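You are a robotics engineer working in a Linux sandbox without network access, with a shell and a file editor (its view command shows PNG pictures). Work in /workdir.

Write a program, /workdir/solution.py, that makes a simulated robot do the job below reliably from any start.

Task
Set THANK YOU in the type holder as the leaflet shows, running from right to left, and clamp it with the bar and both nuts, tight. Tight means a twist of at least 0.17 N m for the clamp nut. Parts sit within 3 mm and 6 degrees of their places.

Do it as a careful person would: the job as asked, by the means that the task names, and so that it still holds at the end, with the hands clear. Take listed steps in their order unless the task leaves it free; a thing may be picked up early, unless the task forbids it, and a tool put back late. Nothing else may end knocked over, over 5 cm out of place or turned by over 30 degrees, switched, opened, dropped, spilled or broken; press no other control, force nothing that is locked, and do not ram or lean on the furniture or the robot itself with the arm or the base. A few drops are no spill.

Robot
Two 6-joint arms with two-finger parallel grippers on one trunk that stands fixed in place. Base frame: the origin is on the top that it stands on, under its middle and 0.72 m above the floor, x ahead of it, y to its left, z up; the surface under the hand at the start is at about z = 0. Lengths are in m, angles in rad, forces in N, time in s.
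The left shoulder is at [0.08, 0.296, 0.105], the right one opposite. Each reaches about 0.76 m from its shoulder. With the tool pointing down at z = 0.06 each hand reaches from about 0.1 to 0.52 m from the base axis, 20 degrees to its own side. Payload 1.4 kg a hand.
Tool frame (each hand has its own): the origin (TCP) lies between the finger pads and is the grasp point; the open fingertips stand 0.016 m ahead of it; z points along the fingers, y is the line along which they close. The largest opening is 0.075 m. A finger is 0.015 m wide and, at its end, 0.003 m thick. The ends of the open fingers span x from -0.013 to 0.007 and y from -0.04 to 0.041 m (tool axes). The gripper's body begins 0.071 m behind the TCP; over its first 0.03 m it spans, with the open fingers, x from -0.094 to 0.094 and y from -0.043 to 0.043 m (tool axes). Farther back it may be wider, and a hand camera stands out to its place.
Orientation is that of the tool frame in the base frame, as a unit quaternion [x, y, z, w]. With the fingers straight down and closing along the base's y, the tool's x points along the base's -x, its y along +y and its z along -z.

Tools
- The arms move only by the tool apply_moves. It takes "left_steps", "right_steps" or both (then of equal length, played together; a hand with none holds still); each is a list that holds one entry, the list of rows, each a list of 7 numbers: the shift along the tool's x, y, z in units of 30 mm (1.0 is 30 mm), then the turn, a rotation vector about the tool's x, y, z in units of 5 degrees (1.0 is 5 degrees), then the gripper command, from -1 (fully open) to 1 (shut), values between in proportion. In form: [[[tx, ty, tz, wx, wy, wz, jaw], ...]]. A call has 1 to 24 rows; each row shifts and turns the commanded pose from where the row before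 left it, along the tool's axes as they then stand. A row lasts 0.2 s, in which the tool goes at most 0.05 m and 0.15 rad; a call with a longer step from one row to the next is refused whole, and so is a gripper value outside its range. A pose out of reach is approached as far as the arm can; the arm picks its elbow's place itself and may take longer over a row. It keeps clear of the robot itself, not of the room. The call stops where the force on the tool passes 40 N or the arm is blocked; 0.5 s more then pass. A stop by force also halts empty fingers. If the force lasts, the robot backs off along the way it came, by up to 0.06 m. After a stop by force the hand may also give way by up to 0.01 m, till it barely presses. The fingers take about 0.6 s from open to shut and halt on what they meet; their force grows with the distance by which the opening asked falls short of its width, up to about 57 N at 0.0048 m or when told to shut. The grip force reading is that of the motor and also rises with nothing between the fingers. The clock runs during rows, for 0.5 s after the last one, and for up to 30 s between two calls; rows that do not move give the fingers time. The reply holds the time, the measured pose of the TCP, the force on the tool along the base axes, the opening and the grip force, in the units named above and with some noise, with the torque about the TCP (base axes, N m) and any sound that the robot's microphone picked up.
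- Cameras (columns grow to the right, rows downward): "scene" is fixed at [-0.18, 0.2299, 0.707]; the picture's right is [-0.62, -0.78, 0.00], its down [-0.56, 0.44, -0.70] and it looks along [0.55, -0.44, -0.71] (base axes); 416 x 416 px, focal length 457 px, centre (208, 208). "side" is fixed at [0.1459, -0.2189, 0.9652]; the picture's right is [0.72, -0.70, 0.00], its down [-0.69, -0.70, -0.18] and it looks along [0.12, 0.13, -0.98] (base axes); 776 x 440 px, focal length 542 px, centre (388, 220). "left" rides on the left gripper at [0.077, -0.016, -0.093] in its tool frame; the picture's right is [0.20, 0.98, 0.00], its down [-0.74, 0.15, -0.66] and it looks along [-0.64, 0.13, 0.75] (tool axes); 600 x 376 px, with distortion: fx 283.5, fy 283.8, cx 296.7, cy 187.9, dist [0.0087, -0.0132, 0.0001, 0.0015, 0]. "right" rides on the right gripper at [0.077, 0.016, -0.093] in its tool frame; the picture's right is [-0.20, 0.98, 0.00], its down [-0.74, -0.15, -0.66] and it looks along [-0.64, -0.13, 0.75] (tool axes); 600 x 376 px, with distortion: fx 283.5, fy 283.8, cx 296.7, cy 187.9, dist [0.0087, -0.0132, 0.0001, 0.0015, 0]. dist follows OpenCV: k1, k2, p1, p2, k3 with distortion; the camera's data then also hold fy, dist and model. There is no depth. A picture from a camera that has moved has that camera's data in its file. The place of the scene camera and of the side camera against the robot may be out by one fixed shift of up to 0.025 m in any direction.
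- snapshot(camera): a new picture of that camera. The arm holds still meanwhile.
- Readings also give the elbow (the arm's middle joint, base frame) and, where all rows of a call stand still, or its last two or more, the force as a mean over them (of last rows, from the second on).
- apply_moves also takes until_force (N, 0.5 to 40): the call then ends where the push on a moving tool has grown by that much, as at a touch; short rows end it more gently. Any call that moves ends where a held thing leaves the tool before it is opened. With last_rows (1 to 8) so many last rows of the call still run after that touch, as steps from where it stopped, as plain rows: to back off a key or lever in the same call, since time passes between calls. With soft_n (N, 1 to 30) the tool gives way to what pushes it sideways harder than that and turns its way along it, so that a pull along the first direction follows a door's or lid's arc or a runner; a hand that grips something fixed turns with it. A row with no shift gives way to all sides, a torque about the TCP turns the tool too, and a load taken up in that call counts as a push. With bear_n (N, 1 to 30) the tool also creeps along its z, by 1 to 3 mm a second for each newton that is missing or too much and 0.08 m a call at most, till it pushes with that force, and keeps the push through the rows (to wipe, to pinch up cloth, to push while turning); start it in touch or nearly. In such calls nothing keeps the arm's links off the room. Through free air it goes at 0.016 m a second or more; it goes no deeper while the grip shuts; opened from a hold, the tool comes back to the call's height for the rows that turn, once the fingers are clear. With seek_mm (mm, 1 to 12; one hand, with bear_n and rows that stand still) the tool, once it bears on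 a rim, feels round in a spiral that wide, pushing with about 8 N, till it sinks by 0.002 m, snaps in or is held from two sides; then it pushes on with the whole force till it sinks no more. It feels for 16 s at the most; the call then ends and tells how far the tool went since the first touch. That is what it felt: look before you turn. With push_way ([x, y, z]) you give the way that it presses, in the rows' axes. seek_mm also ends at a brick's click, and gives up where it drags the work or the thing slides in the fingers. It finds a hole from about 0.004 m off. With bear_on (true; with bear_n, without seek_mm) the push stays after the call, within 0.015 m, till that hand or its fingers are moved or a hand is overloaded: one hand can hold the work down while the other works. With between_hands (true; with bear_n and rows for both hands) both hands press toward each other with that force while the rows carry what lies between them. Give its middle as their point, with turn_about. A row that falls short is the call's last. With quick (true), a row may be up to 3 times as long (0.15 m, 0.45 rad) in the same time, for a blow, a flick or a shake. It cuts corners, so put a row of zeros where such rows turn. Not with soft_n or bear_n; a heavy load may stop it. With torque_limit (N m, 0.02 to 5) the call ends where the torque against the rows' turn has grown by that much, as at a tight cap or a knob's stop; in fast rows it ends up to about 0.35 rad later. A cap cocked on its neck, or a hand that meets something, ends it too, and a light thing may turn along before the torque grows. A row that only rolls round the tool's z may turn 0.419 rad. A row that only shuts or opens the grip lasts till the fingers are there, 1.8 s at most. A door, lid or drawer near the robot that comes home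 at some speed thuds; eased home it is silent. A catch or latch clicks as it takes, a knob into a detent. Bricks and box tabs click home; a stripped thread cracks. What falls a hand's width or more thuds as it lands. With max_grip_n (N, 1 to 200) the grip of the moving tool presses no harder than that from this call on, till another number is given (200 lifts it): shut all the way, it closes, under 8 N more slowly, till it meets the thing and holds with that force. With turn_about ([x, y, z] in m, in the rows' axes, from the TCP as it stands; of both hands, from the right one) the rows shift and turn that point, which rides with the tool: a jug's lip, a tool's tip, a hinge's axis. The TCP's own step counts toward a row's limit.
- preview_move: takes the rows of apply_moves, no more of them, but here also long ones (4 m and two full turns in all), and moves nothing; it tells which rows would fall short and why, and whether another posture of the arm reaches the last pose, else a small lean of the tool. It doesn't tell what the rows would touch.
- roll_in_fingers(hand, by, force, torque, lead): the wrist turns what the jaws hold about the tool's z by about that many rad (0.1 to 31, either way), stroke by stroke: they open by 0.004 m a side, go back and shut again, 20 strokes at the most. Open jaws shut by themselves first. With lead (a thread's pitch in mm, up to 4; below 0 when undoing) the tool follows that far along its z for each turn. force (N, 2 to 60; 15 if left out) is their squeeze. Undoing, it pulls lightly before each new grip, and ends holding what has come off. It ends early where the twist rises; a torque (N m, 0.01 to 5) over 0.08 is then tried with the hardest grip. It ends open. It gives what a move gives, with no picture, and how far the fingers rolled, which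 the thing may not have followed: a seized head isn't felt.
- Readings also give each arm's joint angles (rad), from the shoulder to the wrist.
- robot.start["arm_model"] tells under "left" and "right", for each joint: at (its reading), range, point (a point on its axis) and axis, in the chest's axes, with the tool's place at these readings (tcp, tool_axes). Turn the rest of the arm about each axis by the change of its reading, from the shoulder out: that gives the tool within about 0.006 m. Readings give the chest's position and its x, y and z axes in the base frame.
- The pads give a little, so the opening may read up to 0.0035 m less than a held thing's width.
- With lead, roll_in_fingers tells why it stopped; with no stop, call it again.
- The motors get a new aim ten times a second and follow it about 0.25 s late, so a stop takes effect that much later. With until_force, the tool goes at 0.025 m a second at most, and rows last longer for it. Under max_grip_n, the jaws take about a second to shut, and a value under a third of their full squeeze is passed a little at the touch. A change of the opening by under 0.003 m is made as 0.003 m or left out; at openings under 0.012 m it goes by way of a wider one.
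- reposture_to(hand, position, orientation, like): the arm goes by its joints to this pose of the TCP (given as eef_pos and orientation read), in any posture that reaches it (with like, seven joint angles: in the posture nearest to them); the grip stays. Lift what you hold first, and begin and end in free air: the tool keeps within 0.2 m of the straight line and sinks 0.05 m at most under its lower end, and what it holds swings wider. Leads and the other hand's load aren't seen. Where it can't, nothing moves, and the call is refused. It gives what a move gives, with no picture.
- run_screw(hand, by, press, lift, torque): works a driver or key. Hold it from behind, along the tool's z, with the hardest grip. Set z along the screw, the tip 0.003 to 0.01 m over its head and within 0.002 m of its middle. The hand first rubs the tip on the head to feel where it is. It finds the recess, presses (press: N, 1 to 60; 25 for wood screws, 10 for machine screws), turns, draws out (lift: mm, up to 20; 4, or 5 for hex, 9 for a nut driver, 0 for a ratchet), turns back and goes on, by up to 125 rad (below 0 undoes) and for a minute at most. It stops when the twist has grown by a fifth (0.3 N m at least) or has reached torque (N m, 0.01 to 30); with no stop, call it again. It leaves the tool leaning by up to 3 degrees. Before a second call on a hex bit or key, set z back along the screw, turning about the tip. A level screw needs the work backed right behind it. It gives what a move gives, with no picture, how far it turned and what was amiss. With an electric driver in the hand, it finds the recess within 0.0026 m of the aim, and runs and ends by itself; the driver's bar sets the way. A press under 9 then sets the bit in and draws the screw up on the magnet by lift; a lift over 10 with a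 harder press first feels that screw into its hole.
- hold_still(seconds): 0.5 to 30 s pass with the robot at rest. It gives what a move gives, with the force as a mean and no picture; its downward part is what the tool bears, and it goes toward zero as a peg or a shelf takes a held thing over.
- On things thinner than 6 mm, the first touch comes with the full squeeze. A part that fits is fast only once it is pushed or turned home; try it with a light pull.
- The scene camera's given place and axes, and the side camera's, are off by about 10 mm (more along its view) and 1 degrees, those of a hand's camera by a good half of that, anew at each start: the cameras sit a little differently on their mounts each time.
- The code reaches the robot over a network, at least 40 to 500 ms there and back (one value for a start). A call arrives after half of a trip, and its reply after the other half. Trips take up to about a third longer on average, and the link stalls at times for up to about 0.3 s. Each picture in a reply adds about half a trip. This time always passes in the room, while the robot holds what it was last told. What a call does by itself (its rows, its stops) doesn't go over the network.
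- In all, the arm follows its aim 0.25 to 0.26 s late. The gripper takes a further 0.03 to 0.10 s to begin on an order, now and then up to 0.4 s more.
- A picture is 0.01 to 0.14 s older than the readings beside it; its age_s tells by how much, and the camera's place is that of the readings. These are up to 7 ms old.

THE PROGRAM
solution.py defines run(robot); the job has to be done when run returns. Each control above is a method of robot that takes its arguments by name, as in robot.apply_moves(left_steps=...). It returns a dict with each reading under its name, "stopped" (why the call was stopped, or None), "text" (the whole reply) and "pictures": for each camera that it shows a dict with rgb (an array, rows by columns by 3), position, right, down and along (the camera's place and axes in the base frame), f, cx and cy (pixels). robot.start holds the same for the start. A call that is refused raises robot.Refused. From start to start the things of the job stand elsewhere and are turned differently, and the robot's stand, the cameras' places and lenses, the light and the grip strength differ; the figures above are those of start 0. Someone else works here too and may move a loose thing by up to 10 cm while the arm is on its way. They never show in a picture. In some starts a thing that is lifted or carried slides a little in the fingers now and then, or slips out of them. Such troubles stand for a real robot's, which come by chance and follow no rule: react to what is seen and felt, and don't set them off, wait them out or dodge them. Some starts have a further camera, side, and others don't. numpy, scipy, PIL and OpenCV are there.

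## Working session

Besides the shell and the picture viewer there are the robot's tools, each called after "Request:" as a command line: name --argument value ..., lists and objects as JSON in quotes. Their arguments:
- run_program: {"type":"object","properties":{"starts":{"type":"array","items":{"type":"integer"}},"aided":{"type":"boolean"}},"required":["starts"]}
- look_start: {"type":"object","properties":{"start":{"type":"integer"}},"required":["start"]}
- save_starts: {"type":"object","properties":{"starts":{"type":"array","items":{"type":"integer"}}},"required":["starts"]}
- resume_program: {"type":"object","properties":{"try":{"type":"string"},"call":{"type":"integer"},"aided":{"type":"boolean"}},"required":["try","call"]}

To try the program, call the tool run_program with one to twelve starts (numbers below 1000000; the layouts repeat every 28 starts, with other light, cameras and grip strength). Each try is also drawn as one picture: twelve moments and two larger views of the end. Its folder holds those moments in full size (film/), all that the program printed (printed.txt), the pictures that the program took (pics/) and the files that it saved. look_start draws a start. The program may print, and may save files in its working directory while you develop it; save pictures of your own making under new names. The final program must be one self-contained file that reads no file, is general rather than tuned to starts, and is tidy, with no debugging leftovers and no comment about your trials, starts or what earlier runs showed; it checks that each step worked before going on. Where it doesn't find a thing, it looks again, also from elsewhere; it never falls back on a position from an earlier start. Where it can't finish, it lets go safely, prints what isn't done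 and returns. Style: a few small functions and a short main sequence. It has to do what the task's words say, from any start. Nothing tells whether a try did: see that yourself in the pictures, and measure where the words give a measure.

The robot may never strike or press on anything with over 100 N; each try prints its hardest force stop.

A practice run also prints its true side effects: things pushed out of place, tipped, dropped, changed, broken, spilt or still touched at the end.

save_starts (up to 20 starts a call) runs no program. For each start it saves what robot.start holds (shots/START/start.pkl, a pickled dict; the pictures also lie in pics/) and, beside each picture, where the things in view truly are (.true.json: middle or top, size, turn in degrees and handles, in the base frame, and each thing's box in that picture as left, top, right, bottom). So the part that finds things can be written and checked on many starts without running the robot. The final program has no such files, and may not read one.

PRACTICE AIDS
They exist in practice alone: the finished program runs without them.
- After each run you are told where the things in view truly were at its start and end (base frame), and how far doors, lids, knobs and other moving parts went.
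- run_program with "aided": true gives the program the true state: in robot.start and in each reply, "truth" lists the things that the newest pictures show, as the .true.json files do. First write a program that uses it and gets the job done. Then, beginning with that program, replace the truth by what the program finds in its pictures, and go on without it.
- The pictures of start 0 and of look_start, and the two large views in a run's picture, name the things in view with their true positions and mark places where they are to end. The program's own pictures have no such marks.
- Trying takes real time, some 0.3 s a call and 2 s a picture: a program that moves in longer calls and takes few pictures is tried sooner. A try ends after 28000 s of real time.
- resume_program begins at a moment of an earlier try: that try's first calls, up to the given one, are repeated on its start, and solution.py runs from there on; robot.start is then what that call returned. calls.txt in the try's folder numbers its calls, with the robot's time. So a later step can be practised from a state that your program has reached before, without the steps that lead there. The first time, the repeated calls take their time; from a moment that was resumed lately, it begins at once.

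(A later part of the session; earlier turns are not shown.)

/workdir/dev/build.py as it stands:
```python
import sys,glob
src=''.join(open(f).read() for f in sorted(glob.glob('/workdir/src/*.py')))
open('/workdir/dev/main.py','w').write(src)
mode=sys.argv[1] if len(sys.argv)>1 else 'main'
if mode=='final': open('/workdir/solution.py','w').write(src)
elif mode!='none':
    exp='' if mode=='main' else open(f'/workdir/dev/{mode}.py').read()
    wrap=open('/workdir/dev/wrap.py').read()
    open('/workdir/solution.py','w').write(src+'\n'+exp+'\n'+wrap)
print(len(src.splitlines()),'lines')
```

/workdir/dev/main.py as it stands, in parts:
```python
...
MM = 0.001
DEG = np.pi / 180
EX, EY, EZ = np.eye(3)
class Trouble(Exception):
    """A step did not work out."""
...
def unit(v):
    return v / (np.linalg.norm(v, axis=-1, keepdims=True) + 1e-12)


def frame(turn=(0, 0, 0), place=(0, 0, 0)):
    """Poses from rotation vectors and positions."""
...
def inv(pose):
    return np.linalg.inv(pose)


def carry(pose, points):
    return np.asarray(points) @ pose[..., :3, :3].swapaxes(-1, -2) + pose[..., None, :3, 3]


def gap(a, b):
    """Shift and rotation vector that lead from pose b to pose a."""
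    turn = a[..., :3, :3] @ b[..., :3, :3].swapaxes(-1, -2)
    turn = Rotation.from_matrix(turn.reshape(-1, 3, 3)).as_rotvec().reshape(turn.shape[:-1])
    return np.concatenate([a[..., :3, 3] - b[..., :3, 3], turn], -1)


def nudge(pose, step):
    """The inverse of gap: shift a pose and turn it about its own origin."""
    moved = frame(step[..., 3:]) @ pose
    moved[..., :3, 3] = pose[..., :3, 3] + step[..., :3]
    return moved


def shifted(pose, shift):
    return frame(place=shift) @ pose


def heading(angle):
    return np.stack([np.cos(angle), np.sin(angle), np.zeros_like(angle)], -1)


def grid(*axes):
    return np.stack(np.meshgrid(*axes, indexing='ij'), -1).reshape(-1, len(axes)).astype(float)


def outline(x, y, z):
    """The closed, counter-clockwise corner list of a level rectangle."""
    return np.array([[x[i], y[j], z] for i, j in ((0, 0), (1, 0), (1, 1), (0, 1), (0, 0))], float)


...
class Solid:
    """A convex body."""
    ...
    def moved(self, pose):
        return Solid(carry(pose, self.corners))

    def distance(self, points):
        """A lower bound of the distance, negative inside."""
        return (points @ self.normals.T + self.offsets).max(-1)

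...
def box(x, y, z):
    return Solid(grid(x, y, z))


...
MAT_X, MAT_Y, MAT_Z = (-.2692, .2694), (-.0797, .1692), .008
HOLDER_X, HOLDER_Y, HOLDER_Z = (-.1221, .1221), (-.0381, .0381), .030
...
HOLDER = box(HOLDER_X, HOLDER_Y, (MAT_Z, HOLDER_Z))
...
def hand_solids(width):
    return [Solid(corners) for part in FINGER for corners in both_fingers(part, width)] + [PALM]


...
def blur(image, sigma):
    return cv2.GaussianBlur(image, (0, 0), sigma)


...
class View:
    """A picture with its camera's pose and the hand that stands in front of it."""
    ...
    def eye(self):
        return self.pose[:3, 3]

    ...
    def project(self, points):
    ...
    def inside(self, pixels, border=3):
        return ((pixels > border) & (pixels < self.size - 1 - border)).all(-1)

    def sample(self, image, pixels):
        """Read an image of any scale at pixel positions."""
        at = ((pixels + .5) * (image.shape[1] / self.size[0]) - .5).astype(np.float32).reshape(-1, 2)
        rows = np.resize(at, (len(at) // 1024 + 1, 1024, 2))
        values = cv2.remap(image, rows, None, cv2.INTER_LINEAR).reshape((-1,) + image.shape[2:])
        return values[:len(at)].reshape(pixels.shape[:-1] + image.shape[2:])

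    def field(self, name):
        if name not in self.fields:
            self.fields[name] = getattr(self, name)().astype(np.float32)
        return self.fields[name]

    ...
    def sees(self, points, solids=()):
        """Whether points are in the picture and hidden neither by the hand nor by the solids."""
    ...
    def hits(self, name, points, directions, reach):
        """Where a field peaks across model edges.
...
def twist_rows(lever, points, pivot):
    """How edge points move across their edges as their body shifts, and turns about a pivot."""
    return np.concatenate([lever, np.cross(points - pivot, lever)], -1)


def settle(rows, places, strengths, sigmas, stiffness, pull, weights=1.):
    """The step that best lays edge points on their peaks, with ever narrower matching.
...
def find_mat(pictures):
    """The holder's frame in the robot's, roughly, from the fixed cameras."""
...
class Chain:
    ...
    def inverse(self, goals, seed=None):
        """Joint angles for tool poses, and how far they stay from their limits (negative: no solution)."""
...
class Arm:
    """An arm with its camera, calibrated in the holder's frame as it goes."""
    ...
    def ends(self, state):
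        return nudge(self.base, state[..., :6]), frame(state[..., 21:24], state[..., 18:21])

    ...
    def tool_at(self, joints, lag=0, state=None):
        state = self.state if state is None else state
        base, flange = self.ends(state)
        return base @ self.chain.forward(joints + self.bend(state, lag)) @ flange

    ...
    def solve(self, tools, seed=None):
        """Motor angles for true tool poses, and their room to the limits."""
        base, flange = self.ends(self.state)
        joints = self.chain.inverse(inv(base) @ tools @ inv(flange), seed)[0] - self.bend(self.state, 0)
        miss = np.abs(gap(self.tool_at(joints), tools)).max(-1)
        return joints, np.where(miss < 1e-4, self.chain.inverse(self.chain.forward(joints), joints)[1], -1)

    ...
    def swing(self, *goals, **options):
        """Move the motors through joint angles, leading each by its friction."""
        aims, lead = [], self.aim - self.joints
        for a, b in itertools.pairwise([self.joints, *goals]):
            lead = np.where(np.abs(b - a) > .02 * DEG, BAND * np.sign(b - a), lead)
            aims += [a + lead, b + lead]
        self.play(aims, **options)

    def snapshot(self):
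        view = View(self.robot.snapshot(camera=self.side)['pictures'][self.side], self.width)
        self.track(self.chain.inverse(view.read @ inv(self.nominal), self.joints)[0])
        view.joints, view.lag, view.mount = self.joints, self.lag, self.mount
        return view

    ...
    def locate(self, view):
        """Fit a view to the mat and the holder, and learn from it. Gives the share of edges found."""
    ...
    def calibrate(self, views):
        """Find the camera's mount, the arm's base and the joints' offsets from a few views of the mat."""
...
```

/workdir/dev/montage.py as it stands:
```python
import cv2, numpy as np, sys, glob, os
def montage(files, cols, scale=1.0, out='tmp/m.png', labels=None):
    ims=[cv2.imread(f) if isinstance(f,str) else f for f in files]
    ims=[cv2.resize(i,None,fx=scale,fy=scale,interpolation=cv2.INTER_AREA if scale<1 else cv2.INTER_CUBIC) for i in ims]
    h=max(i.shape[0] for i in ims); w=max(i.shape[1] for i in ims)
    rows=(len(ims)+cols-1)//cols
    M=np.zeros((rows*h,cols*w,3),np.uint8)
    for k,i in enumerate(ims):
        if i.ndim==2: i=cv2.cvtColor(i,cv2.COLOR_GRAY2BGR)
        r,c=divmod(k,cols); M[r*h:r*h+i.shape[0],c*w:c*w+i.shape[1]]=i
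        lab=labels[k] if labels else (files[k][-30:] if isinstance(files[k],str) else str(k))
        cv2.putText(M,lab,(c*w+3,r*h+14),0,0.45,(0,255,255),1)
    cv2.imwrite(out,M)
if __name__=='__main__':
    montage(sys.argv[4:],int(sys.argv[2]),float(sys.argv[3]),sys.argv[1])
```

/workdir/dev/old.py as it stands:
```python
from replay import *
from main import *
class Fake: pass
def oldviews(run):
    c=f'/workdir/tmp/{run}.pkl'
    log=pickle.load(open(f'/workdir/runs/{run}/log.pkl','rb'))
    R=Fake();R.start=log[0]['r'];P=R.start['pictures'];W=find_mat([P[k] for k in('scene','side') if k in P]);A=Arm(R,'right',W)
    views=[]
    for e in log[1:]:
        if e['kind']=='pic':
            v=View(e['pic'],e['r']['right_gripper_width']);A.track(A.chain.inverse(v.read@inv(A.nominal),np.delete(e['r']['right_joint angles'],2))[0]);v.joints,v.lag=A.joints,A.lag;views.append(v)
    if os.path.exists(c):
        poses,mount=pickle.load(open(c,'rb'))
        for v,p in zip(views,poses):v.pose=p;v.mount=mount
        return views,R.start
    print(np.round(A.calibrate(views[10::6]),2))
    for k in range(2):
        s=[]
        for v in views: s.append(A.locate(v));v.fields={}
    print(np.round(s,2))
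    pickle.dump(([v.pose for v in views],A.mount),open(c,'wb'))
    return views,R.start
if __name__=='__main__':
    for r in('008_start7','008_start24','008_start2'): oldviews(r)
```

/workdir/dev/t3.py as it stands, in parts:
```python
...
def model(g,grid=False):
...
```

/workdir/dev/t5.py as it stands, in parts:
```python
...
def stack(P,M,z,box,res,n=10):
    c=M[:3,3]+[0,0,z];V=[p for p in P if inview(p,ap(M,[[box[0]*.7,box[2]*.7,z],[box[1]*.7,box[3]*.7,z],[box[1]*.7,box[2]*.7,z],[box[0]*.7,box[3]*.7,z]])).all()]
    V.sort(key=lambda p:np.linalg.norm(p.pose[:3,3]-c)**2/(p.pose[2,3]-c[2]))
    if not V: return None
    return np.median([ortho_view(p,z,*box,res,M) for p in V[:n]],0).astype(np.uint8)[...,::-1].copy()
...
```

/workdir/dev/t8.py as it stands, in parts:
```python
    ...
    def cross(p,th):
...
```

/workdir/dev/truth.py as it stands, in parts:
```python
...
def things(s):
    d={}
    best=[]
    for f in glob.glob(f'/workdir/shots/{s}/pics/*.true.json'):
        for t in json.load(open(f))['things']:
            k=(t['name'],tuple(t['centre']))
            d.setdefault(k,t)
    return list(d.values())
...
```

View /workdir/tmp/m.png

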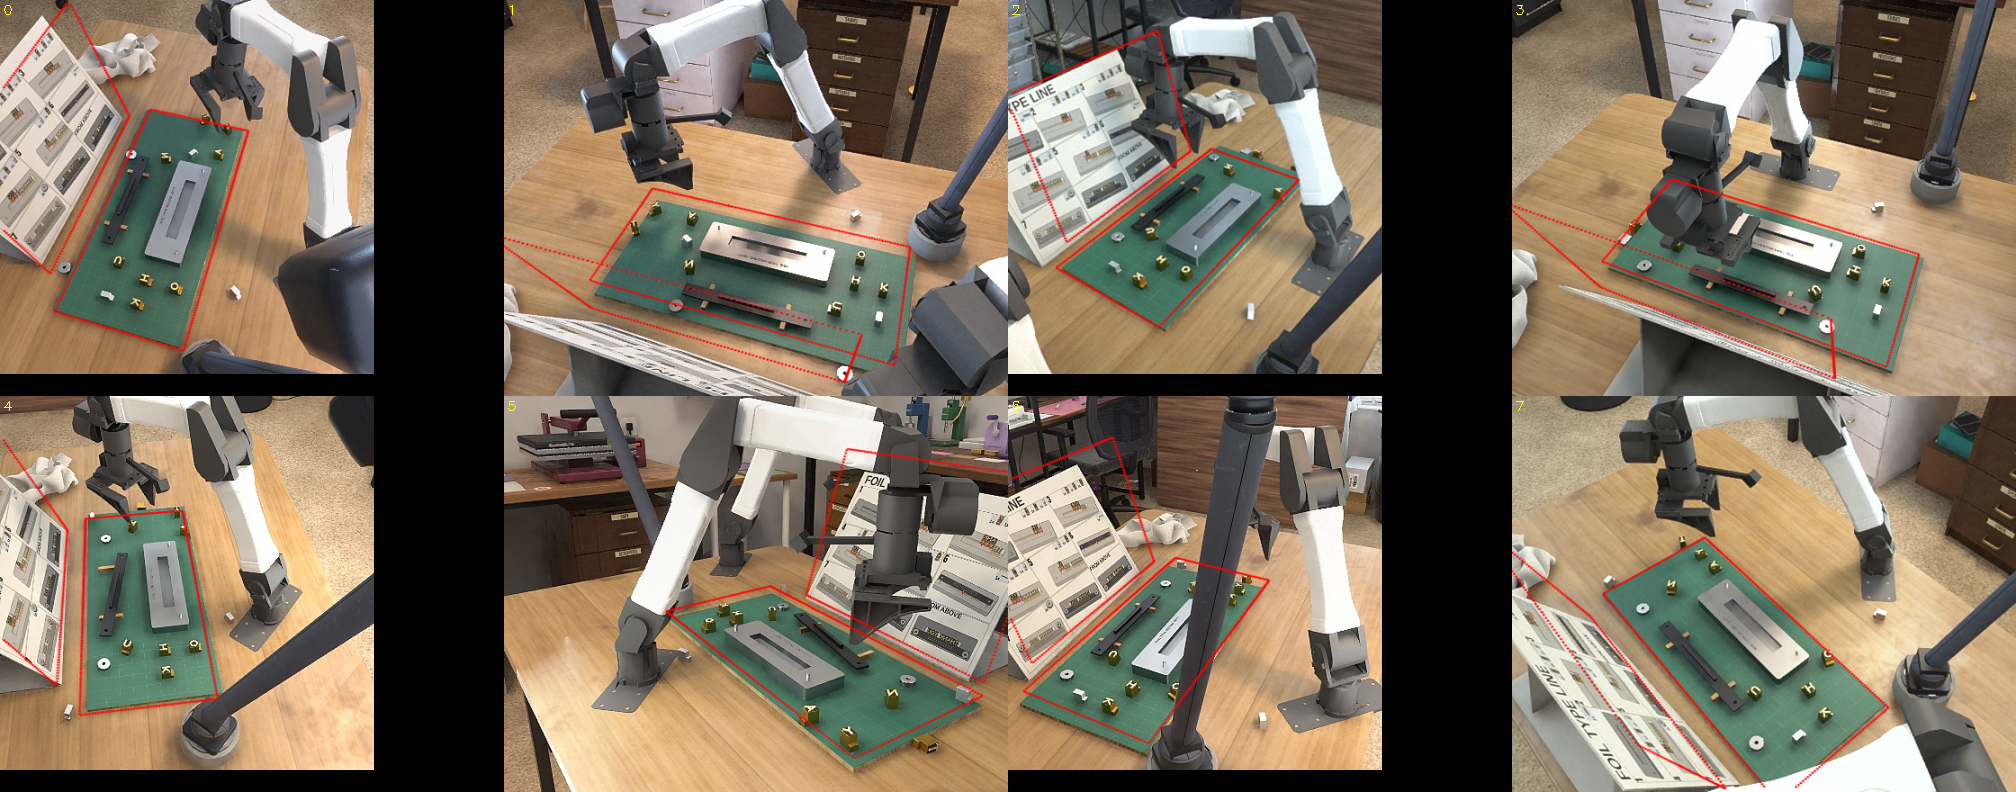

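```bash
cd /workdir/dev; cat > u3.py <<'EOF'
from old import *
from montage import montage
views,st=oldviews('008_start7');views=views[10:]
def plane(y0,lean,x=np.arange(-.26,.26,.001),s=np.arange(.2,-.02,-.001)):
    X,S=np.meshgrid(x,s);return np.stack([X,y0+S*np.sin(lean),S*np.cos(lean)],-1)
P=plane(.215,.45)
cnt=[(v.inside(v.project(P))&(v.sample(v.field('free'),v.project(P))>.5)).mean() for v in views]
vs=[views[i] for i in np.argsort(cnt)[::-1][:10]]
G=[(lambda g:g-blur(g,4))(blur(v.rgb.astype(np.float32).mean(2),1)) for v in vs]
def score(y0,l):
    P=plane(y0,l,np.arange(-.19,.19,.002),np.arange(.2,.01,-.002));a=0;b=0
    for v,g in zip(vs,G):
        u=v.project(P);m=v.inside(u)&(v.sample(v.field('free'),u)>.5);x=v.sample(g,u)*m;a=a+x;b=b+x*x
    return ((a*a-b).sum()/b.sum())
best=max((score(y,l*DEG),y,l) for y in np.arange(.2,.235,.002) for l in range(14,40,2));print(best)
best=max((score(y,l*DEG),y,l) for y in best[1]+np.arange(-.002,.0021,.0005) for l in best[2]+np.arange(-2,2.1,.5));print(best)
P=plane(best[1],best[2]*DEG);a=0;b=1e-6
for v in vs:
    u=v.project(P);m=(v.inside(u)&(v.sample(v.field('free'),u)>.5))[...,None];a=a+v.sample(v.rgb,u)*m*1.;b=b+m
cv2.imwrite('../tmp/m.png',cv2.resize((a/b)[...,::-1].astype(np.uint8),None,fx=2,fy=2))
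EOF
python3 u3.py
```

```text
(np.float32(1.5864383), np.float64(0.21400000000000002), 38)
(np.float32(1.5978669), np.float64(0.21350000000000002), np.float64(39.5))
```

View /workdir/tmp/m.png

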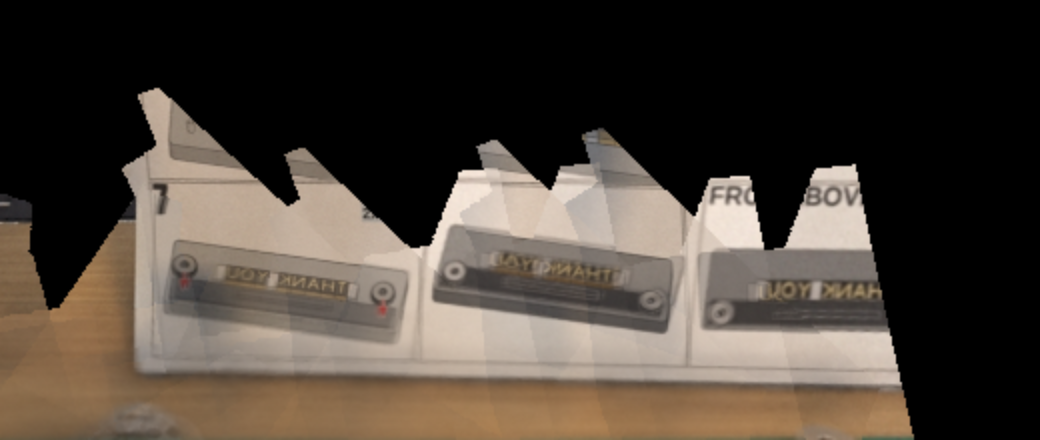

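```bash
cd /workdir/dev; cat > u4.py <<'EOF'
from old import *
from montage import montage
import truth
from scipy.optimize import minimize
def truepose(s):
    T=truth.things(s);H=[t for t in T if t['name']=='type holder'][0];W=inv(frame(H['yaw']*DEG*EZ,[*H['centre'][:2],0]))
    return [(t['name'],W@frame(t['yaw']*DEG*EZ,t['centre']),t) for t in T]
def prism(w,d,h,fd,fh):
    pr=[(-d/2,-h/2),(d/2,-h/2),(d/2,h/2),(-d/2+fd,h/2),(-d/2+fd,-h/2+fh),(-d/2,-h/2+fh),(-d/2,-h/2)]
    lines=[[(x,y,z) for y,z in pr] for x in(-w/2,w/2)]+[[(-w/2,y,z),(w/2,y,z)] for y,z in pr[:-1]]
    E=np.array([(np.array(a)+(np.array(b)-a)*k,unit(np.array(b)-a)) for l in lines for a,b in itertools.pairwise(l) for k in np.linspace(.15,.85,8)])
    E[:,0]*=MM
    return E,[box((-w/2*MM,w/2*MM),((-d/2+fd)*MM,d/2*MM),(-h/2*MM,h/2*MM)),box((-w/2*MM,w/2*MM),(-d/2*MM,d/2*MM),(-h/2*MM,(-h/2+fh)*MM))]
def fit(model,dims,pose,views,free=np.array([1,1,1,1e-3,1e-3,1])):
    dims=np.array(dims,float);n=len(dims)
    for reach in (4,3,2,2,2):
        E,S=model(*dims);dE=[(model(*(dims+1e-3*e))[0][:,0]-E[:,0])/1e-3@pose[:3,:3].T for e in np.eye(n)];F=[]
        for v in views:
            P=carry(pose,E[:,0]);ok=v.sees(P,[s.moved(pose) for s in S]+[HOLDER])
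            if not ok.any():continue
            l,p,s=v.hits('edges',P[ok],E[ok,1]@pose[:3,:3].T,reach)
            F.append((np.c_[twist_rows(l,P[ok],pose[:3,3]),np.array([(l*d[ok]).sum(1) for d in dE]).T],p,s))
        st,info,sup=settle(*map(np.concatenate,zip(*F)),np.geomspace(reach/2,.7,5),np.diag(np.r_[(free*[.003,.003,.003,.1,.1,.1])**-2,np.ones(n)]),0,.3)
        pose=nudge(pose,st[:6]);dims+=st[6:]
    return dims,pose,sup.mean()
def near(views,p,n=8):
    vs=[v for v in views if v.sees(p+grid([-.012,.012],[-.012,.012],[0]),[HOLDER]).all()]
    return sorted(vs,key=lambda v:np.linalg.norm(v.eye-p))[:n]
if __name__=='__main__':
  out={}
  for s in (7,24,2):
    views,st=oldviews(f'008_start{s}');views=views[10:]
    for name,pose,t in truepose(s):
        if ('letter' in name or 'spacer' in name) and t['tilt']==0:
            w,d,h=np.array(t['size'])*1000;vs=near(views,pose[:3,3])
            if len(vs)<2:continue
            dims,p,sup=fit(prism,(w,d,h,5.5,10),pose,vs)
            print(s,name,len(vs),dims,(gap(p,pose)*[1e3,1e3,1e3,57,57,57]),'z0',round(p[2,3]*1000-dims[2]/2,2),round(sup,2))
            if 'letter' in name and sup>.5:
                G=grid(np.arange(13,-13,-.1)*MM,np.arange(-10,10,.1)*MM,[dims[2]/2*MM])[:,[1,0,2]]
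                out.setdefault(name,[]).append(np.mean([v.sample(v.rgb,v.project(carry(p,G))).reshape(260,200,3) for v in vs[:4]],0))
            for v in vs:v.fields={}
  ims=[np.mean(v,0)[...,::-1].astype(np.uint8).copy() for k,v in sorted(out.items())]
  pickle.dump({k:np.mean(v,0) for k,v in out.items()},open('../tmp/glyphs.pkl','wb'))
  montage(ims,8,1,'../tmp/m.png')
EOF
python3 u4.py
```

```text
7 blank spacer 8 [ 9.75 23.04 18.87  5.11  8.25] [ 0.39 -0.22  0.59 -0.   -0.    0.41] z0 1.16 0.79
7 letter t type 8 [12.44 22.2  21.53  4.76  8.46] [ 0.11 -0.28 -0.43 -0.   -0.    0.3 ] z0 8.8 0.75
7 letter h type 8 [14.61 22.73 21.03  5.14  8.97] [-0.29  0.52 -1.19 -0.   -0.    0.04] z0 8.29 0.69
7 letter a type 8 [15.43 22.71 20.79  5.02  8.61] [ 0.42 -0.14 -1.02 -0.   -0.    0.17] z0 8.59 0.79
7 letter n type 8 [14.88 22.77 21.31  5.08  8.94] [-0.01 -0.49 -1.01 -0.   -0.    0.6 ] z0 8.33 0.68
7 letter k type 8 [13.72 22.56 21.28  4.98  9.12] [-0.13 -0.16 -1.18  0.   -0.    0.23] z0 8.18 0.68
7 blank spacer 8 [10.04 22.72 19.14  4.98  8.41] [ 0.01  0.37  0.48 -0.   -0.   -0.14] z0 8.91 0.8
7 letter y type 8 [13.49 22.   21.04  4.48  9.  ] [-0.15 -0.79 -0.77 -0.   -0.    0.3 ] z0 8.71 0.76
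7 letter o type 8 [15.87 22.64 20.72  4.99  8.84] [-0.29 -0.09 -1.16 -0.    0.   -0.1 ] z0 8.48 0.71
7 letter u type 8 [14.26 22.62 20.57  4.97  8.46] [-0.24  0.62 -1.33 -0.   -0.    0.15] z0 8.39 0.69
7 blank spacer 8 [10.02 22.97 19.02  5.    8.35] [-0.39 -0.22  0.36  0.   -0.   -0.38] z0 8.84 0.82
24 blank spacer 8 [ 9.79 22.62 18.96  4.71  8.5 ] [-0.16 -0.09  0.46 -0.    0.    0.11] z0 0.98 0.73
24 letter t type 8 [12.91 22.51 20.92  5.07  8.73] [ 0.33 -0.24 -0.97 -0.   -0.   -0.14] z0 8.57 0.76
24 letter h type 8 [14.23 22.38 22.35  5.01  8.9 ] [-0.55  0.31 -0.44  0.   -0.    1.26] z0 8.39 0.69
24 letter a type 8 [15.41 22.76 20.95  5.09  8.72] [ 0.41 -0.13 -0.99 -0.   -0.    0.21] z0 8.54 0.74
24 letter n type 8 [14.73 22.58 22.28  5.09  8.68] [ 0.06 -0.3  -0.4  -0.    0.    0.19] z0 8.46 0.72
24 letter k type 8 [13.8  22.74 20.66  5.1   8.74] [-0.15 -0.23 -1.11 -0.    0.   -0.27] z0 8.56 0.73
24 blank spacer 6 [10.08 22.93 18.7   5.07  8.19] [-0.11  0.37  0.6   0.    0.    0.03] z0 9.24 0.76
24 letter y type 8 [13.18 22.78 20.62  5.09  8.83] [ 0.12  0.32 -0.76  0.   -0.    1.97] z0 8.93 0.76
24 letter o type 8 [15.73 22.71 20.83  5.22  8.56] [-0.29 -0.17 -1.06 -0.    0.    0.04] z0 8.52 0.7
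24 letter u type 8 [14.16 22.76 21.01  4.9   8.66] [-0.64 -0.2  -1.1   0.    0.    0.1 ] z0 8.4 0.59
24 blank spacer 6 [10.16 23.09 18.84  5.17  8.15] [ 0.39  0.01  0.65  0.   -0.   -0.58] z0 9.23 0.74
2 blank spacer 5 [ 9.92 22.69 18.79  4.7   8.32] [-0.22 -0.27  0.55 -0.    0.    0.36] z0 1.15 0.79
2 letter t type 8 [12.78 22.35 21.3   5.22  8.43] [-0.57 -0.35 -0.74  0.   -0.    0.97] z0 0.61 0.66
2 letter h type 8 [14.61 22.77 20.6   4.96  8.76] [ 0.38 -0.29 -1.25  0.   -0.    0.34] z0 8.45 0.71
2 letter a type 7 [15.23 22.8  21.43  5.1   8.63] [ 0.53 -0.53 -0.9  -0.   -0.   -0.03] z0 8.38 0.75
2 letter n type 8 [14.48 22.59 22.56  5.06  9.04] [ 0.11 -0.63 -0.52  0.   -0.    0.34] z0 8.21 0.67
2 letter k type 8 [13.35 22.42 22.68  5.02  9.33] [-0.11 -0.66 -0.78  0.   -0.    0.48] z0 7.87 0.66
2 blank spacer 8 [10.01 22.81 19.05  4.97  8.37] [ 0.   -0.52  0.48  0.    0.   -0.01] z0 8.96 0.8
2 letter o type 8 [15.78 22.8  20.27  5.06  8.89] [ 0.47 -0.02 -1.49  0.   -0.   -0.24] z0 8.37 0.71
2 letter u type 8 [14.16 22.68 21.17  5.13  8.77] [ 0.02 -0.58 -0.88 -0.   -0.   -0.24] z0 8.54 0.72
```

View /workdir/tmp/m.png

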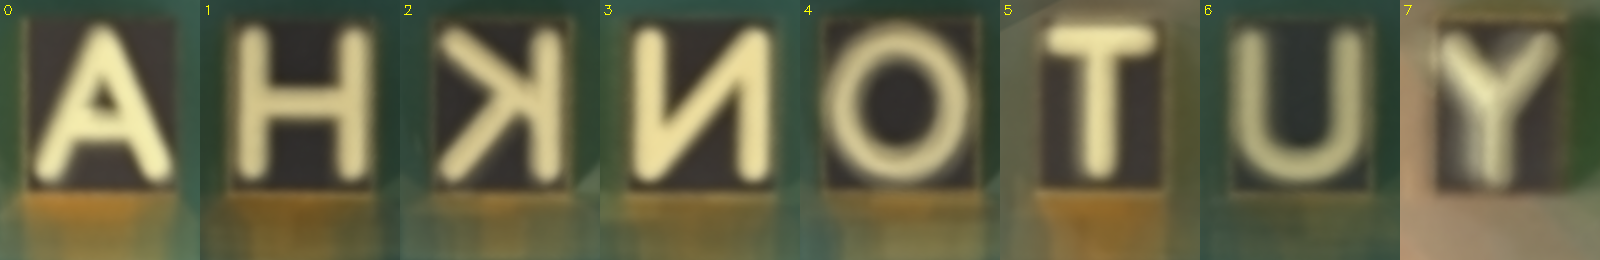

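```bash
cd /workdir/dev; cat > u5.py <<'EOF'
from u4 import *
def seg(lines,n=12):
    E=np.array([(np.array(a,float)+(np.array(b)-a)*k,unit(np.array(b,float)-a)) for l in lines for a,b in itertools.pairwise(l) for k in np.linspace(.1,.9,n)]);E[:,0]*=MM;return E
def ring(x,y,z,r):
    a=np.linspace(0,2*np.pi,24,endpoint=False);return np.stack([(heading(a)*r+[x,y,z])*MM,heading(a+np.pi/2)],1)
def boxl(x,y,z): return [outline(x,y,z[0]),outline(x,y,z[1])]
def B(x,y,z): return box(np.array(x)*MM,np.array(y)*MM,np.array(z)*MM)
def bar(L,W,t,rl,rw,rh,hx,hy,hr,ry):
    E=seg(boxl((-L/2,L/2),(-W/2,W/2),(-6,-6+t))+boxl((-rl/2,rl/2),(ry-rw/2,ry+rw/2),(-6+t,-6+rh)),20)
    return np.vstack([E,ring(hx,hy,-6+t,hr),ring(-hx,hy,-6+t,hr)]),[B((-L/2,L/2),(-W/2,W/2),(-6,-6+t)),B((-rl/2,rl/2),(ry-rw/2,ry+rw/2),(-6,-6+rh))]
def nut(R,h,r): return np.vstack([ring(0,0,h/2,R),ring(0,0,-h/2,R),ring(0,0,h/2,r)]),[Solid(np.vstack([ring(0,0,z,R)[:,0] for z in(h/2,-h/2)]))]
def rest(w,l,h): return seg(boxl((-w/2,w/2),(-l/2,l/2),(-5,-5+h))),[B((-w/2,w/2),(-l/2,l/2),(-5,-5+h))]
ims=[]
def crop(v,p,r=.03,models=()):
    u=v.project(p);k=int(r*v.focal[0]/np.linalg.norm(v.eye-p));sc=200/k
    M=np.array([[sc,0,200-u[0]*sc],[0,sc,200-u[1]*sc]]);im=cv2.warpAffine(v.rgb[...,::-1].copy(),M,(400,400),flags=cv2.INTER_CUBIC)
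    im=(255*(im/255)**.7).astype(np.uint8)
    for P in models:
        for w in (v.project(P)-u)*sc+200: cv2.circle(im,tuple((w*16).astype(int)),12,(0,0,255),-1,cv2.LINE_AA,4)
    return im
if __name__=='__main__':
  for s in (7,24,2):
    views,st=oldviews(f'008_start{s}');views=views[10:]
    for name,pose,t in truepose(s):
        if 'bar' in name:
            vs=[v for v in views if v.sees(carry(pose,bar(232,24,4,100,5,12,104,0,3.4,0)[0][:,0])).mean()>.3]
            d,p,sup=fit(bar,(232,24,4,100,5,12,104,0,3.4,0),pose,vs,np.array([1,1,.05,1e-3,1e-3,1]));print(s,'bar',len(vs),d,p[:3,3]*1000,sup)
            if s==7:
                for c in ([.104,0,0],[-.104,0,0],[.05,0,0],[-.05,0,0]):
                    c=carry(p,[c])[0];ims.append(crop(near(views,c)[0],c))
        if 'nut' in name:
            vs=near(views,pose[:3,3])
            if len(vs)<2:continue
            d,p,sup=fit(nut,(12,8.5,3),pose,vs);print(s,'nut',len(vs),d,p[:3,3]*1000,sup)
            if s==7:ims.append(crop(vs[0],p[:3,3],.02))
    for x in(-.072,.072):
        pose=frame(place=[x,.12,.013]);vs=near(views,pose[:3,3],12);d,p,sup=fit(rest,(10,50,10),pose,vs,np.array([1,1,.05,1e-3,1e-3,.01]));print('rest',d,p[:3,3]*1000,sup)
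    if s==7:
        for c in ([.104,-.022,.036],[-.104,-.022,.036],[.068,0,.025],[-.068,0,.025]):
            c=np.array(c);ims+=[crop(v,c,.02) for v in near(views,c,2)[:1+(abs(c[0])<.1)]]
  montage(ims,4,1,'../tmp/m.png')
EOF
python3 u5.py
```

```text
7 bar 30 [232.16  23.97   3.89  99.93   6.21  11.58 104.06   0.15   3.18   0.14] [  0.03 119.8   24.3 ] 0.7596920073863106
7 nut 8 [12.21  7.46  3.11] [-184.45  184.99    4.55] 0.7503723338688268
7 nut 8 [12.23  7.79  3.07] [117.13 153.91  12.24] 0.8022959689579948
rest [ 8.24 50.16  8.84] [-70.   119.84  13.92] 0.6375579878888507
rest [ 8.22 50.13  8.92] [ 70.21 119.96  13.78] 0.6356588089239295
24 bar 25 [232.09  24.05   3.85  99.72   5.93  11.55 104.07   0.12   3.21   0.11] [ -0.04 119.85  24.26] 0.7918392901471246
24 nut 7 [12.17  7.7   3.03] [-182.86  187.54    4.6 ] 0.7647023224243311
24 nut 8 [12.25  7.47  2.96] [107.06 143.08  12.36] 0.6506444032937374
rest [12.09 50.05  9.16] [-72.07 119.82  13.58] 0.43750722051712554
rest [ 8.15 50.21  8.98] [ 69.99 119.88  13.79] 0.6236650261451551
2 bar 26 [232.22  24.02   3.89  99.93   6.14  11.59 104.07   0.1    3.19   0.06] [  0.07 119.84  24.24] 0.7932571162900697
2 nut 8 [12.25  7.77  3.14] [-149.95  136.87   12.25] 0.843284405541226
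2 nut 8 [12.22  7.66  2.99] [204.23 143.75  12.29] 0.8949860273378079
rest [ 8.11 50.17  8.94] [-69.96 119.82  13.8 ] 0.6193721871054239
rest [ 8.24 50.36  9.  ] [ 70.14 119.98  13.72] 0.5972188879061366
```

View /workdir/tmp/m.png

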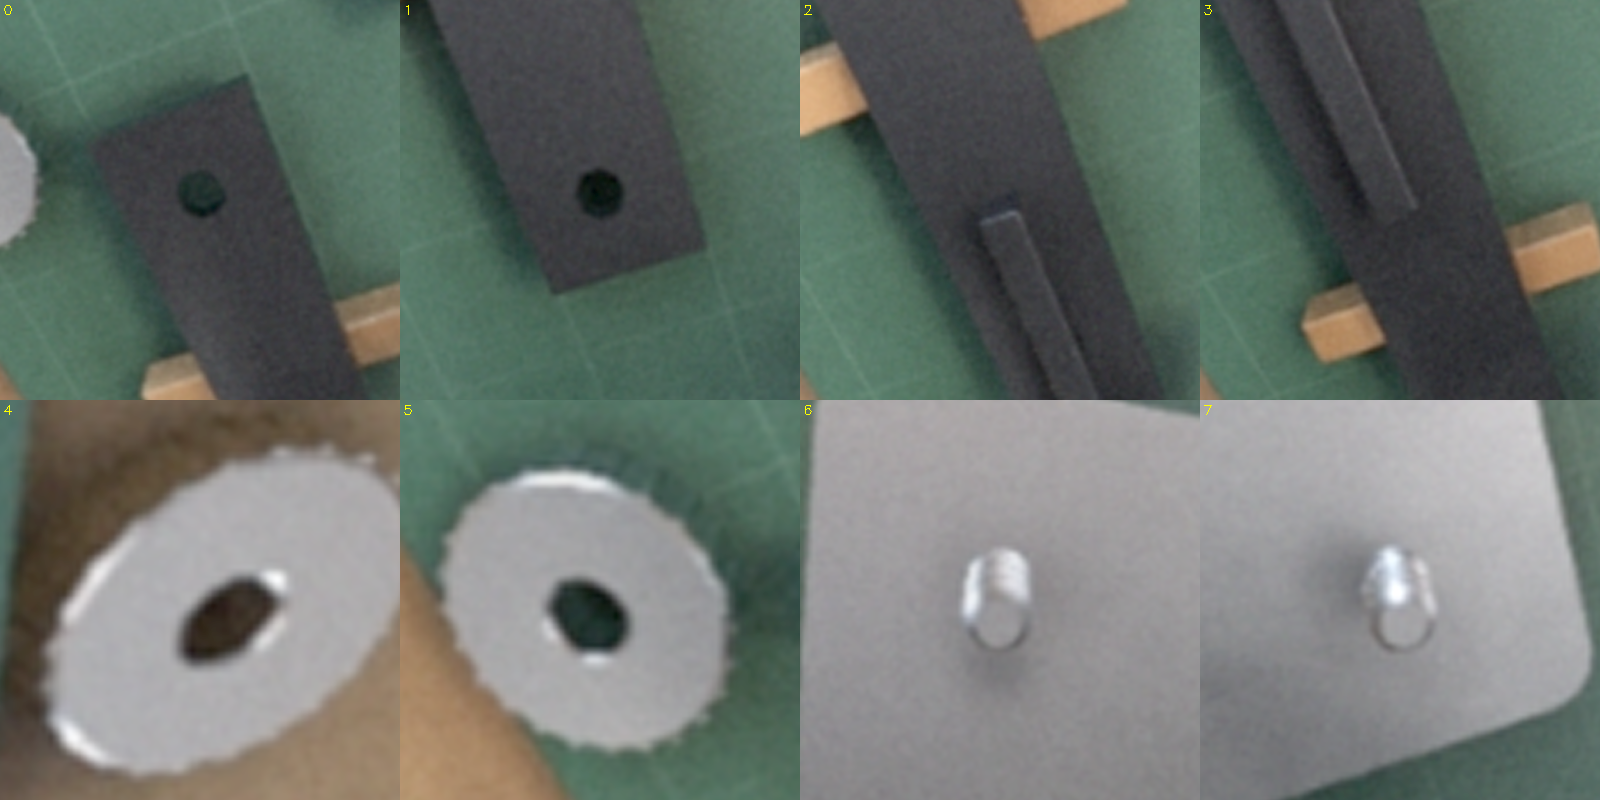

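```bash
cd /workdir
cat > src/d_motion.py <<'EOF'


# ---------------------------------------------------------------- moving and looking

SAFE_Z = .062
RESTS = [box((x - .004, x + .004), (.095, .145), (MAT_Z, .018)) for x in (-.07, .07)]
STUDS = [box((x - .003, x + .003), (-.025, -.019), (HOLDER_Z, .042)) for x in (.104, -.104)]
LEAFLET = Solid([(x, y, z) for x in (-.2, .225) for y, z in ((.211, 0), (.42, .29), (.45, 0))])
WRIST = [box((-.01, .105), (-.005, .04), (-.135, -.088)), box((-.09, 0), (-.045, .045), (-.27, -.105))]


def down(yaw, pitch=0., roll=0.):
    """Tool poses with the fingers down and the camera looking along a heading."""
    yaw, pitch, roll = (np.asarray(angle)[..., None] for angle in (yaw, pitch, roll))
    return frame(yaw * EZ) @ np.diag([-1., 1, -1, 1]) @ frame(pitch * EY) @ frame(roll * EX)


def furniture(arm):
    """The tall things: the leaflet, the robot's pole and the arm's own foot."""
    base = arm.ends(arm.state)[0]
    ring = heading(np.arange(8) * np.pi / 4)
    return [LEAFLET] + [Solid(carry(base, np.vstack([ring * radius, ring * radius + height * EZ]) + place * (1 - EZ)))
                        for place, radius, height in ((np.zeros(3), .065, .8), (arm.chain.points[0], .055, .16))]


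def hull(arm, load=()):
    """Points that span the hand and its load, in the tool frame."""
    return np.vstack([solid.corners for solid in hand_solids(arm.opening) + WRIST] + list(load))


def aloft(arm, tools, load=(), height=SAFE_Z):
    """Whether the hand and its load are above all parts and off the furniture."""
    points = carry(tools, hull(arm, load))
    return (points[..., 2].min(-1) > height) & np.all([solid.distance(points).min(-1) > .008 for solid in furniture(arm)], 0)


def raised(arm, joints, load=()):
    """The nearest posture above the given one from which the arm can travel."""
    tool = arm.tool_at(joints)
    rise = max(0, SAFE_Z + .01 - carry(tool, hull(arm, load))[:, 2].min())
    out = unit((tool[:3, 3] - carry(arm.base, arm.chain.points)[0]) * (1 - EZ))
    steps = [np.r_[rise * EZ, np.cross(out, EZ) * lean] for lean in np.arange(0, 25, 3) * DEG]
    options, room = arm.solve(nudge(np.tile(tool, (len(steps), 1, 1)), np.array(steps)), joints)
    return options[np.argmax(np.minimum(room, .02))] if room.max() > 0 else joints


def travel(arm, goal, load=(), **options):
    """Go to a posture over everything that lies on the table."""
    start, end = raised(arm, arm.joints, load), raised(arm, goal, load)
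    middle = arm.solve(shifted(down(np.pi / 2), [0, -.03, .13]))[0]
    for blend in (0, .25, .5, .75, 1):
        vias = [np.r_[(posture + blend * (middle - posture))[:5], posture[5]] for posture in (start, end)]
        route = [start, *vias, end]
        path = np.concatenate([np.linspace(a, b, 12)[1:-1] for a, b in itertools.pairwise(route) if np.any(a != b)] + [vias])
        if aloft(arm, arm.tool_at(path), load, SAFE_Z - .008).all():
            break
    arm.swing(*route, goal, **options)


def viewpoints(arm, targets, distance, step):
    """Postures from which the camera sees one of the targets just ahead of the fingers."""
    turns = down(*(grid(np.arange(0, 360, step), [-18, 5, 28], [-25, 0, 25]) * DEG).T)
    spot = arm.mount[:3, 3] + distance * np.array([-.42, 0, .91])
    tools = (frame(place=targets)[:, None] @ turns @ frame(place=-spot)).reshape(-1, 4, 4)
    tools = tools[aloft(arm, tools, height=.05)]
    joints, room = arm.solve(tools)
    return joints[room > .06], tools[room > .06]


def choose_views(arm, targets, cells, distance, count, known=()):
    """Postures that show the cells well and from different sides, in a short order."""
    joints, tools = viewpoints(arm, targets, distance, 20 if len(targets) < 5 else 40)
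    lens = View(arm.robot.start['pictures'][arm.side])
    lens.pose, lens.mount = arm.mount, arm.mount

    def worth(tool):
        pixels = lens.project(carry(inv(tool), cells))
        rays = cells - (tool @ arm.mount)[..., None, :3, 3]
        sharp = np.minimum(1, distance / np.linalg.norm(rays, axis=-1)) ** 3 * -unit(rays)[..., 2]
        return sharp * lens.sample(cv2.erode(lens.field('free'), np.ones((25, 25)), borderValue=0), pixels), unit(rays)

    def served(gains, rays, gain, ray):
        return gains * (1 - gain * (.45 + .55 * np.exp(-np.linalg.norm(rays - ray, axis=-1) / .5)))

    gains, rays = worth(tools)
    gains *= (1 - .8 * (1 + tools[:, 2, 2]))[:, None]
    for view in known:
        gains = served(gains, rays, *worth(view.tool))
    chosen, order = [], [arm.joints]
    for _ in range(min(count, len(joints))):
        best = (gains.sum(1) / (1 + .1 * np.abs(joints - arm.joints).max(1))).argmax()
        gains = served(gains, rays, *worth(tools[best]))
        chosen.append(joints[best])
    while chosen:
        order.append(chosen.pop(np.argmin(np.abs((chosen - order[-1]) * [3, 3, 3, 1, 1, 1]).max(1))))
    return order[1:]


def look(arm):
    view = arm.snapshot()
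    view.support = arm.locate(view)
    return view


def take_views(arm, postures):
    views = []
    for posture in postures:
        travel(arm, posture)
        views.append(look(arm))
    return views


def prepare(robot):
    """Park the left arm and calibrate the right one over the mat."""
    pictures = robot.start['pictures']
    holder = find_mat([pictures[name] for name in ('scene', 'side') if name in pictures])
    idle, arm = Arm(robot, 'left', holder), Arm(robot, 'right', holder)
    idle.swing(idle.chain.inverse(shifted(down(80 * DEG), [.1, .5, .14]))[0])
    views = []
    for x, y, yaw in ((.17, -.07, 90), (.1, -.02, 30), (-.05, -.02, 20), (-.12, -.07, 90), (-.1, .04, 165), (.08, .01, 130)):
        joints, room = arm.solve(shifted(down(yaw * DEG + np.array([0, -.3, .3, -.6])), [x, y, .12]))
        if room.max() > .03:
            arm.swing(joints[np.argmax(room > .03)])
            views.append(arm.snapshot())
    if np.median(arm.calibrate(views)) < .4:
        raise Trouble('the mat is not recognised')
    return arm, views
EOF
cat > dev/exp2.py <<'EOF'
def run(robot):
    arm,views=prepare(robot)
    print(len(views),arm.state.reshape(5,6)[:2].ravel()*1000)
    t=_time.process_time()
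    ps=choose_views(arm,grid(np.linspace(-.27,.27,7),np.linspace(-.17,.17,5),[.015]),grid(np.arange(-.32,.33,.03),np.arange(-.23,.22,.03),[.015]),.21,16,views)
    print('plan',_time.process_time()-t)
    for p in ps:
        travel(arm,p);short=[k for k in arm.reply if 'reach' in k];v=look(arm);views.append(v)
        print(v.tool[:3,3]*1000,gap(v.tool,arm.tool_at(p))*1000,round(v.support,2),short)
    _pk.dump(([v.pose for v in views],arm.mount,arm.state,arm.base),open('poses.pkl','wb'))
EOF
python3 dev/build.py exp2
```

```text
652 lines
```

Request:
run_program --starts '[0,2]' --aided true

```text
start 0: the program ran to its end; ended at 102 s after 46 calls; force stops 0; side effects: none; picture: runs/011_start0/film.png
truly, at the start (base frame, m): type holder middle [0.311, -0.113, 0.025], turned -45.0 degrees; blank spacer middle [0.129, -0.066, 0.01], turned 129.0 degrees; letter t type middle [0.514, -0.285, 0.02], turned 172.0 degrees; letter h type middle [0.203, 0.019, 0.02], turned -45.0 degrees; letter a type middle [0.401, -0.263, 0.02], turned -45.0 degrees; letter n type middle [0.448, -0.158, 0.02], turned 125.0 degrees; letter k type middle [0.168, 0.055, 0.02], turned -45.0 degrees; blank spacer middle [0.27, 0.184, 0.014], turned -31.0 degrees; letter y type middle [0.457, -0.342, 0.02], turned 84.0 degrees; letter o type middle [0.161, -0.023, 0.02], turned -45.0 degrees; letter u type middle [0.272, 0.033, 0.02], turned 112.0 degrees; blank spacer middle [0.499, -0.237, 0.018], turned 169.0 degrees; clamp bar middle [0.449, -0.06, 0.024], turned 143.0 degrees; clamp nut middle [0.279, 0.112, 0.012], turned -45.0 degrees; clamp nut middle [0.502, -0.117, 0.012], turned 48.0 degrees; foil type project board middle [0.343, -0.081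, 0.009], turned -45.0 degrees
truly, at the end (base frame, m): type holder middle [0.311, -0.113, 0.025], turned -45.0 degrees; blank spacer middle [0.129, -0.066, 0.01], turned 129.0 degrees; letter h type middle [0.203, 0.019, 0.02], turned -45.0 degrees; letter a type middle [0.401, -0.263, 0.02], turned -45.0 degrees; letter n type middle [0.448, -0.158, 0.02], turned 125.0 degrees; letter k type middle [0.168, 0.055, 0.02], turned -45.0 degrees; blank spacer middle [0.27, 0.184, 0.014], turned -31.0 degrees; letter o type middle [0.161, -0.023, 0.02], turned -45.0 degrees; letter u type middle [0.272, 0.033, 0.02], turned 112.0 degrees; blank spacer middle [0.499, -0.237, 0.018], turned 169.0 degrees; clamp bar middle [0.449, -0.06, 0.024], turned 143.0 degrees; clamp nut middle [0.279, 0.112, 0.012], turned -45.0 degrees; clamp nut middle [0.502, -0.117, 0.012], turned 48.0 degrees; foil type project board middle [0.343, -0.081, 0.009], turned -45.0 degrees; foil type leaflet middle [0.552, 0.092, 0.133], turned -46.0 degrees
real 74 cpu 4 | [46] [-226.09  -11.14   99.52] [ 1.17  0.58  1.35  4.23  3.69 -1.79] 0.77 []

start 2: the program ran to its end; ended at 110 s after 49 calls; force stops 0; side effects: none; picture: runs/011_start2/film.png
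truly, at the start (base frame, m): type holder middle [0.29, -0.25, 0.025], turned -90.0 degrees; blank spacer middle [0.115, -0.095, 0.01], turned 32.0 degrees; letter t type middle [0.352, -0.529, 0.012], turned -93.0 degrees; letter h type middle [0.304, -0.09, 0.02], turned -4.0 degrees; letter a type middle [0.229, -0.405, 0.02], turned -81.0 degrees; letter n type middle [0.368, -0.42, 0.02], turned -90.0 degrees; letter k type middle [0.308, -0.03, 0.02], turned -90.0 degrees; blank spacer middle [0.368, -0.03, 0.018], turned -90.0 degrees; letter y type middle [0.254, -0.545, 0.007], turned -8.0 degrees; letter o type middle [0.251, -0.095, 0.02], turned 3.0 degrees; letter u type middle [0.372, -0.141, 0.02], turned -36.0 degrees; blank spacer middle [0.389, -0.532, 0.005], turned -102.0 degrees; clamp bar middle [0.41, -0.25, 0.024], turned -90.0 degrees; clamp nut middle [0.427, -0.1, 0.012], turned 117.0 degrees; clamp nut middle [0.434, -0.454, 0.012], turned -2.0 degrees; foil type project board middle [0.335, -0.25, 0.009], turned -90.0 degrees
truly, at the end (base frame, m): type holder middle [0.29, -0.25, 0.025], turned -90.0 degrees; blank spacer middle [0.115, -0.095, 0.01], turned 32.0 degrees; letter t type middle [0.352, -0.529, 0.012], turned -93.0 degrees; letter h type middle [0.304, -0.09, 0.02], turned -4.0 degrees; letter n type middle [0.368, -0.42, 0.02], turned -90.0 degrees; letter k type middle [0.308, -0.03, 0.02], turned -90.0 degrees; blank spacer middle [0.368, -0.03, 0.018], turned -90.0 degrees; letter y type middle [0.254, -0.545, 0.007], turned -8.0 degrees; letter o type middle [0.251, -0.095, 0.02], turned 3.0 degrees; letter u type middle [0.372, -0.141, 0.02], turned -36.0 degrees; blank spacer middle [0.389, -0.532, 0.005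], turned -102.0 degrees; clamp bar middle [0.41, -0.25, 0.024], turned -90.0 degrees; clamp nut middle [0.427, -0.1, 0.012], turned 117.0 degrees; clamp nut middle [0.434, -0.454, 0.012], turned -2.0 degrees; foil type project board middle [0.335, -0.25, 0.009], turned -90.0 degrees; foil type leaflet middle [0.595, -0.17, 0.133], turned -89.0 degrees
real 79 cpu 4 | [49] [-24.19 -77.8  110.73] [-12.43   2.52   5.16   4.7    2.6    3.12] 0.77 []
```

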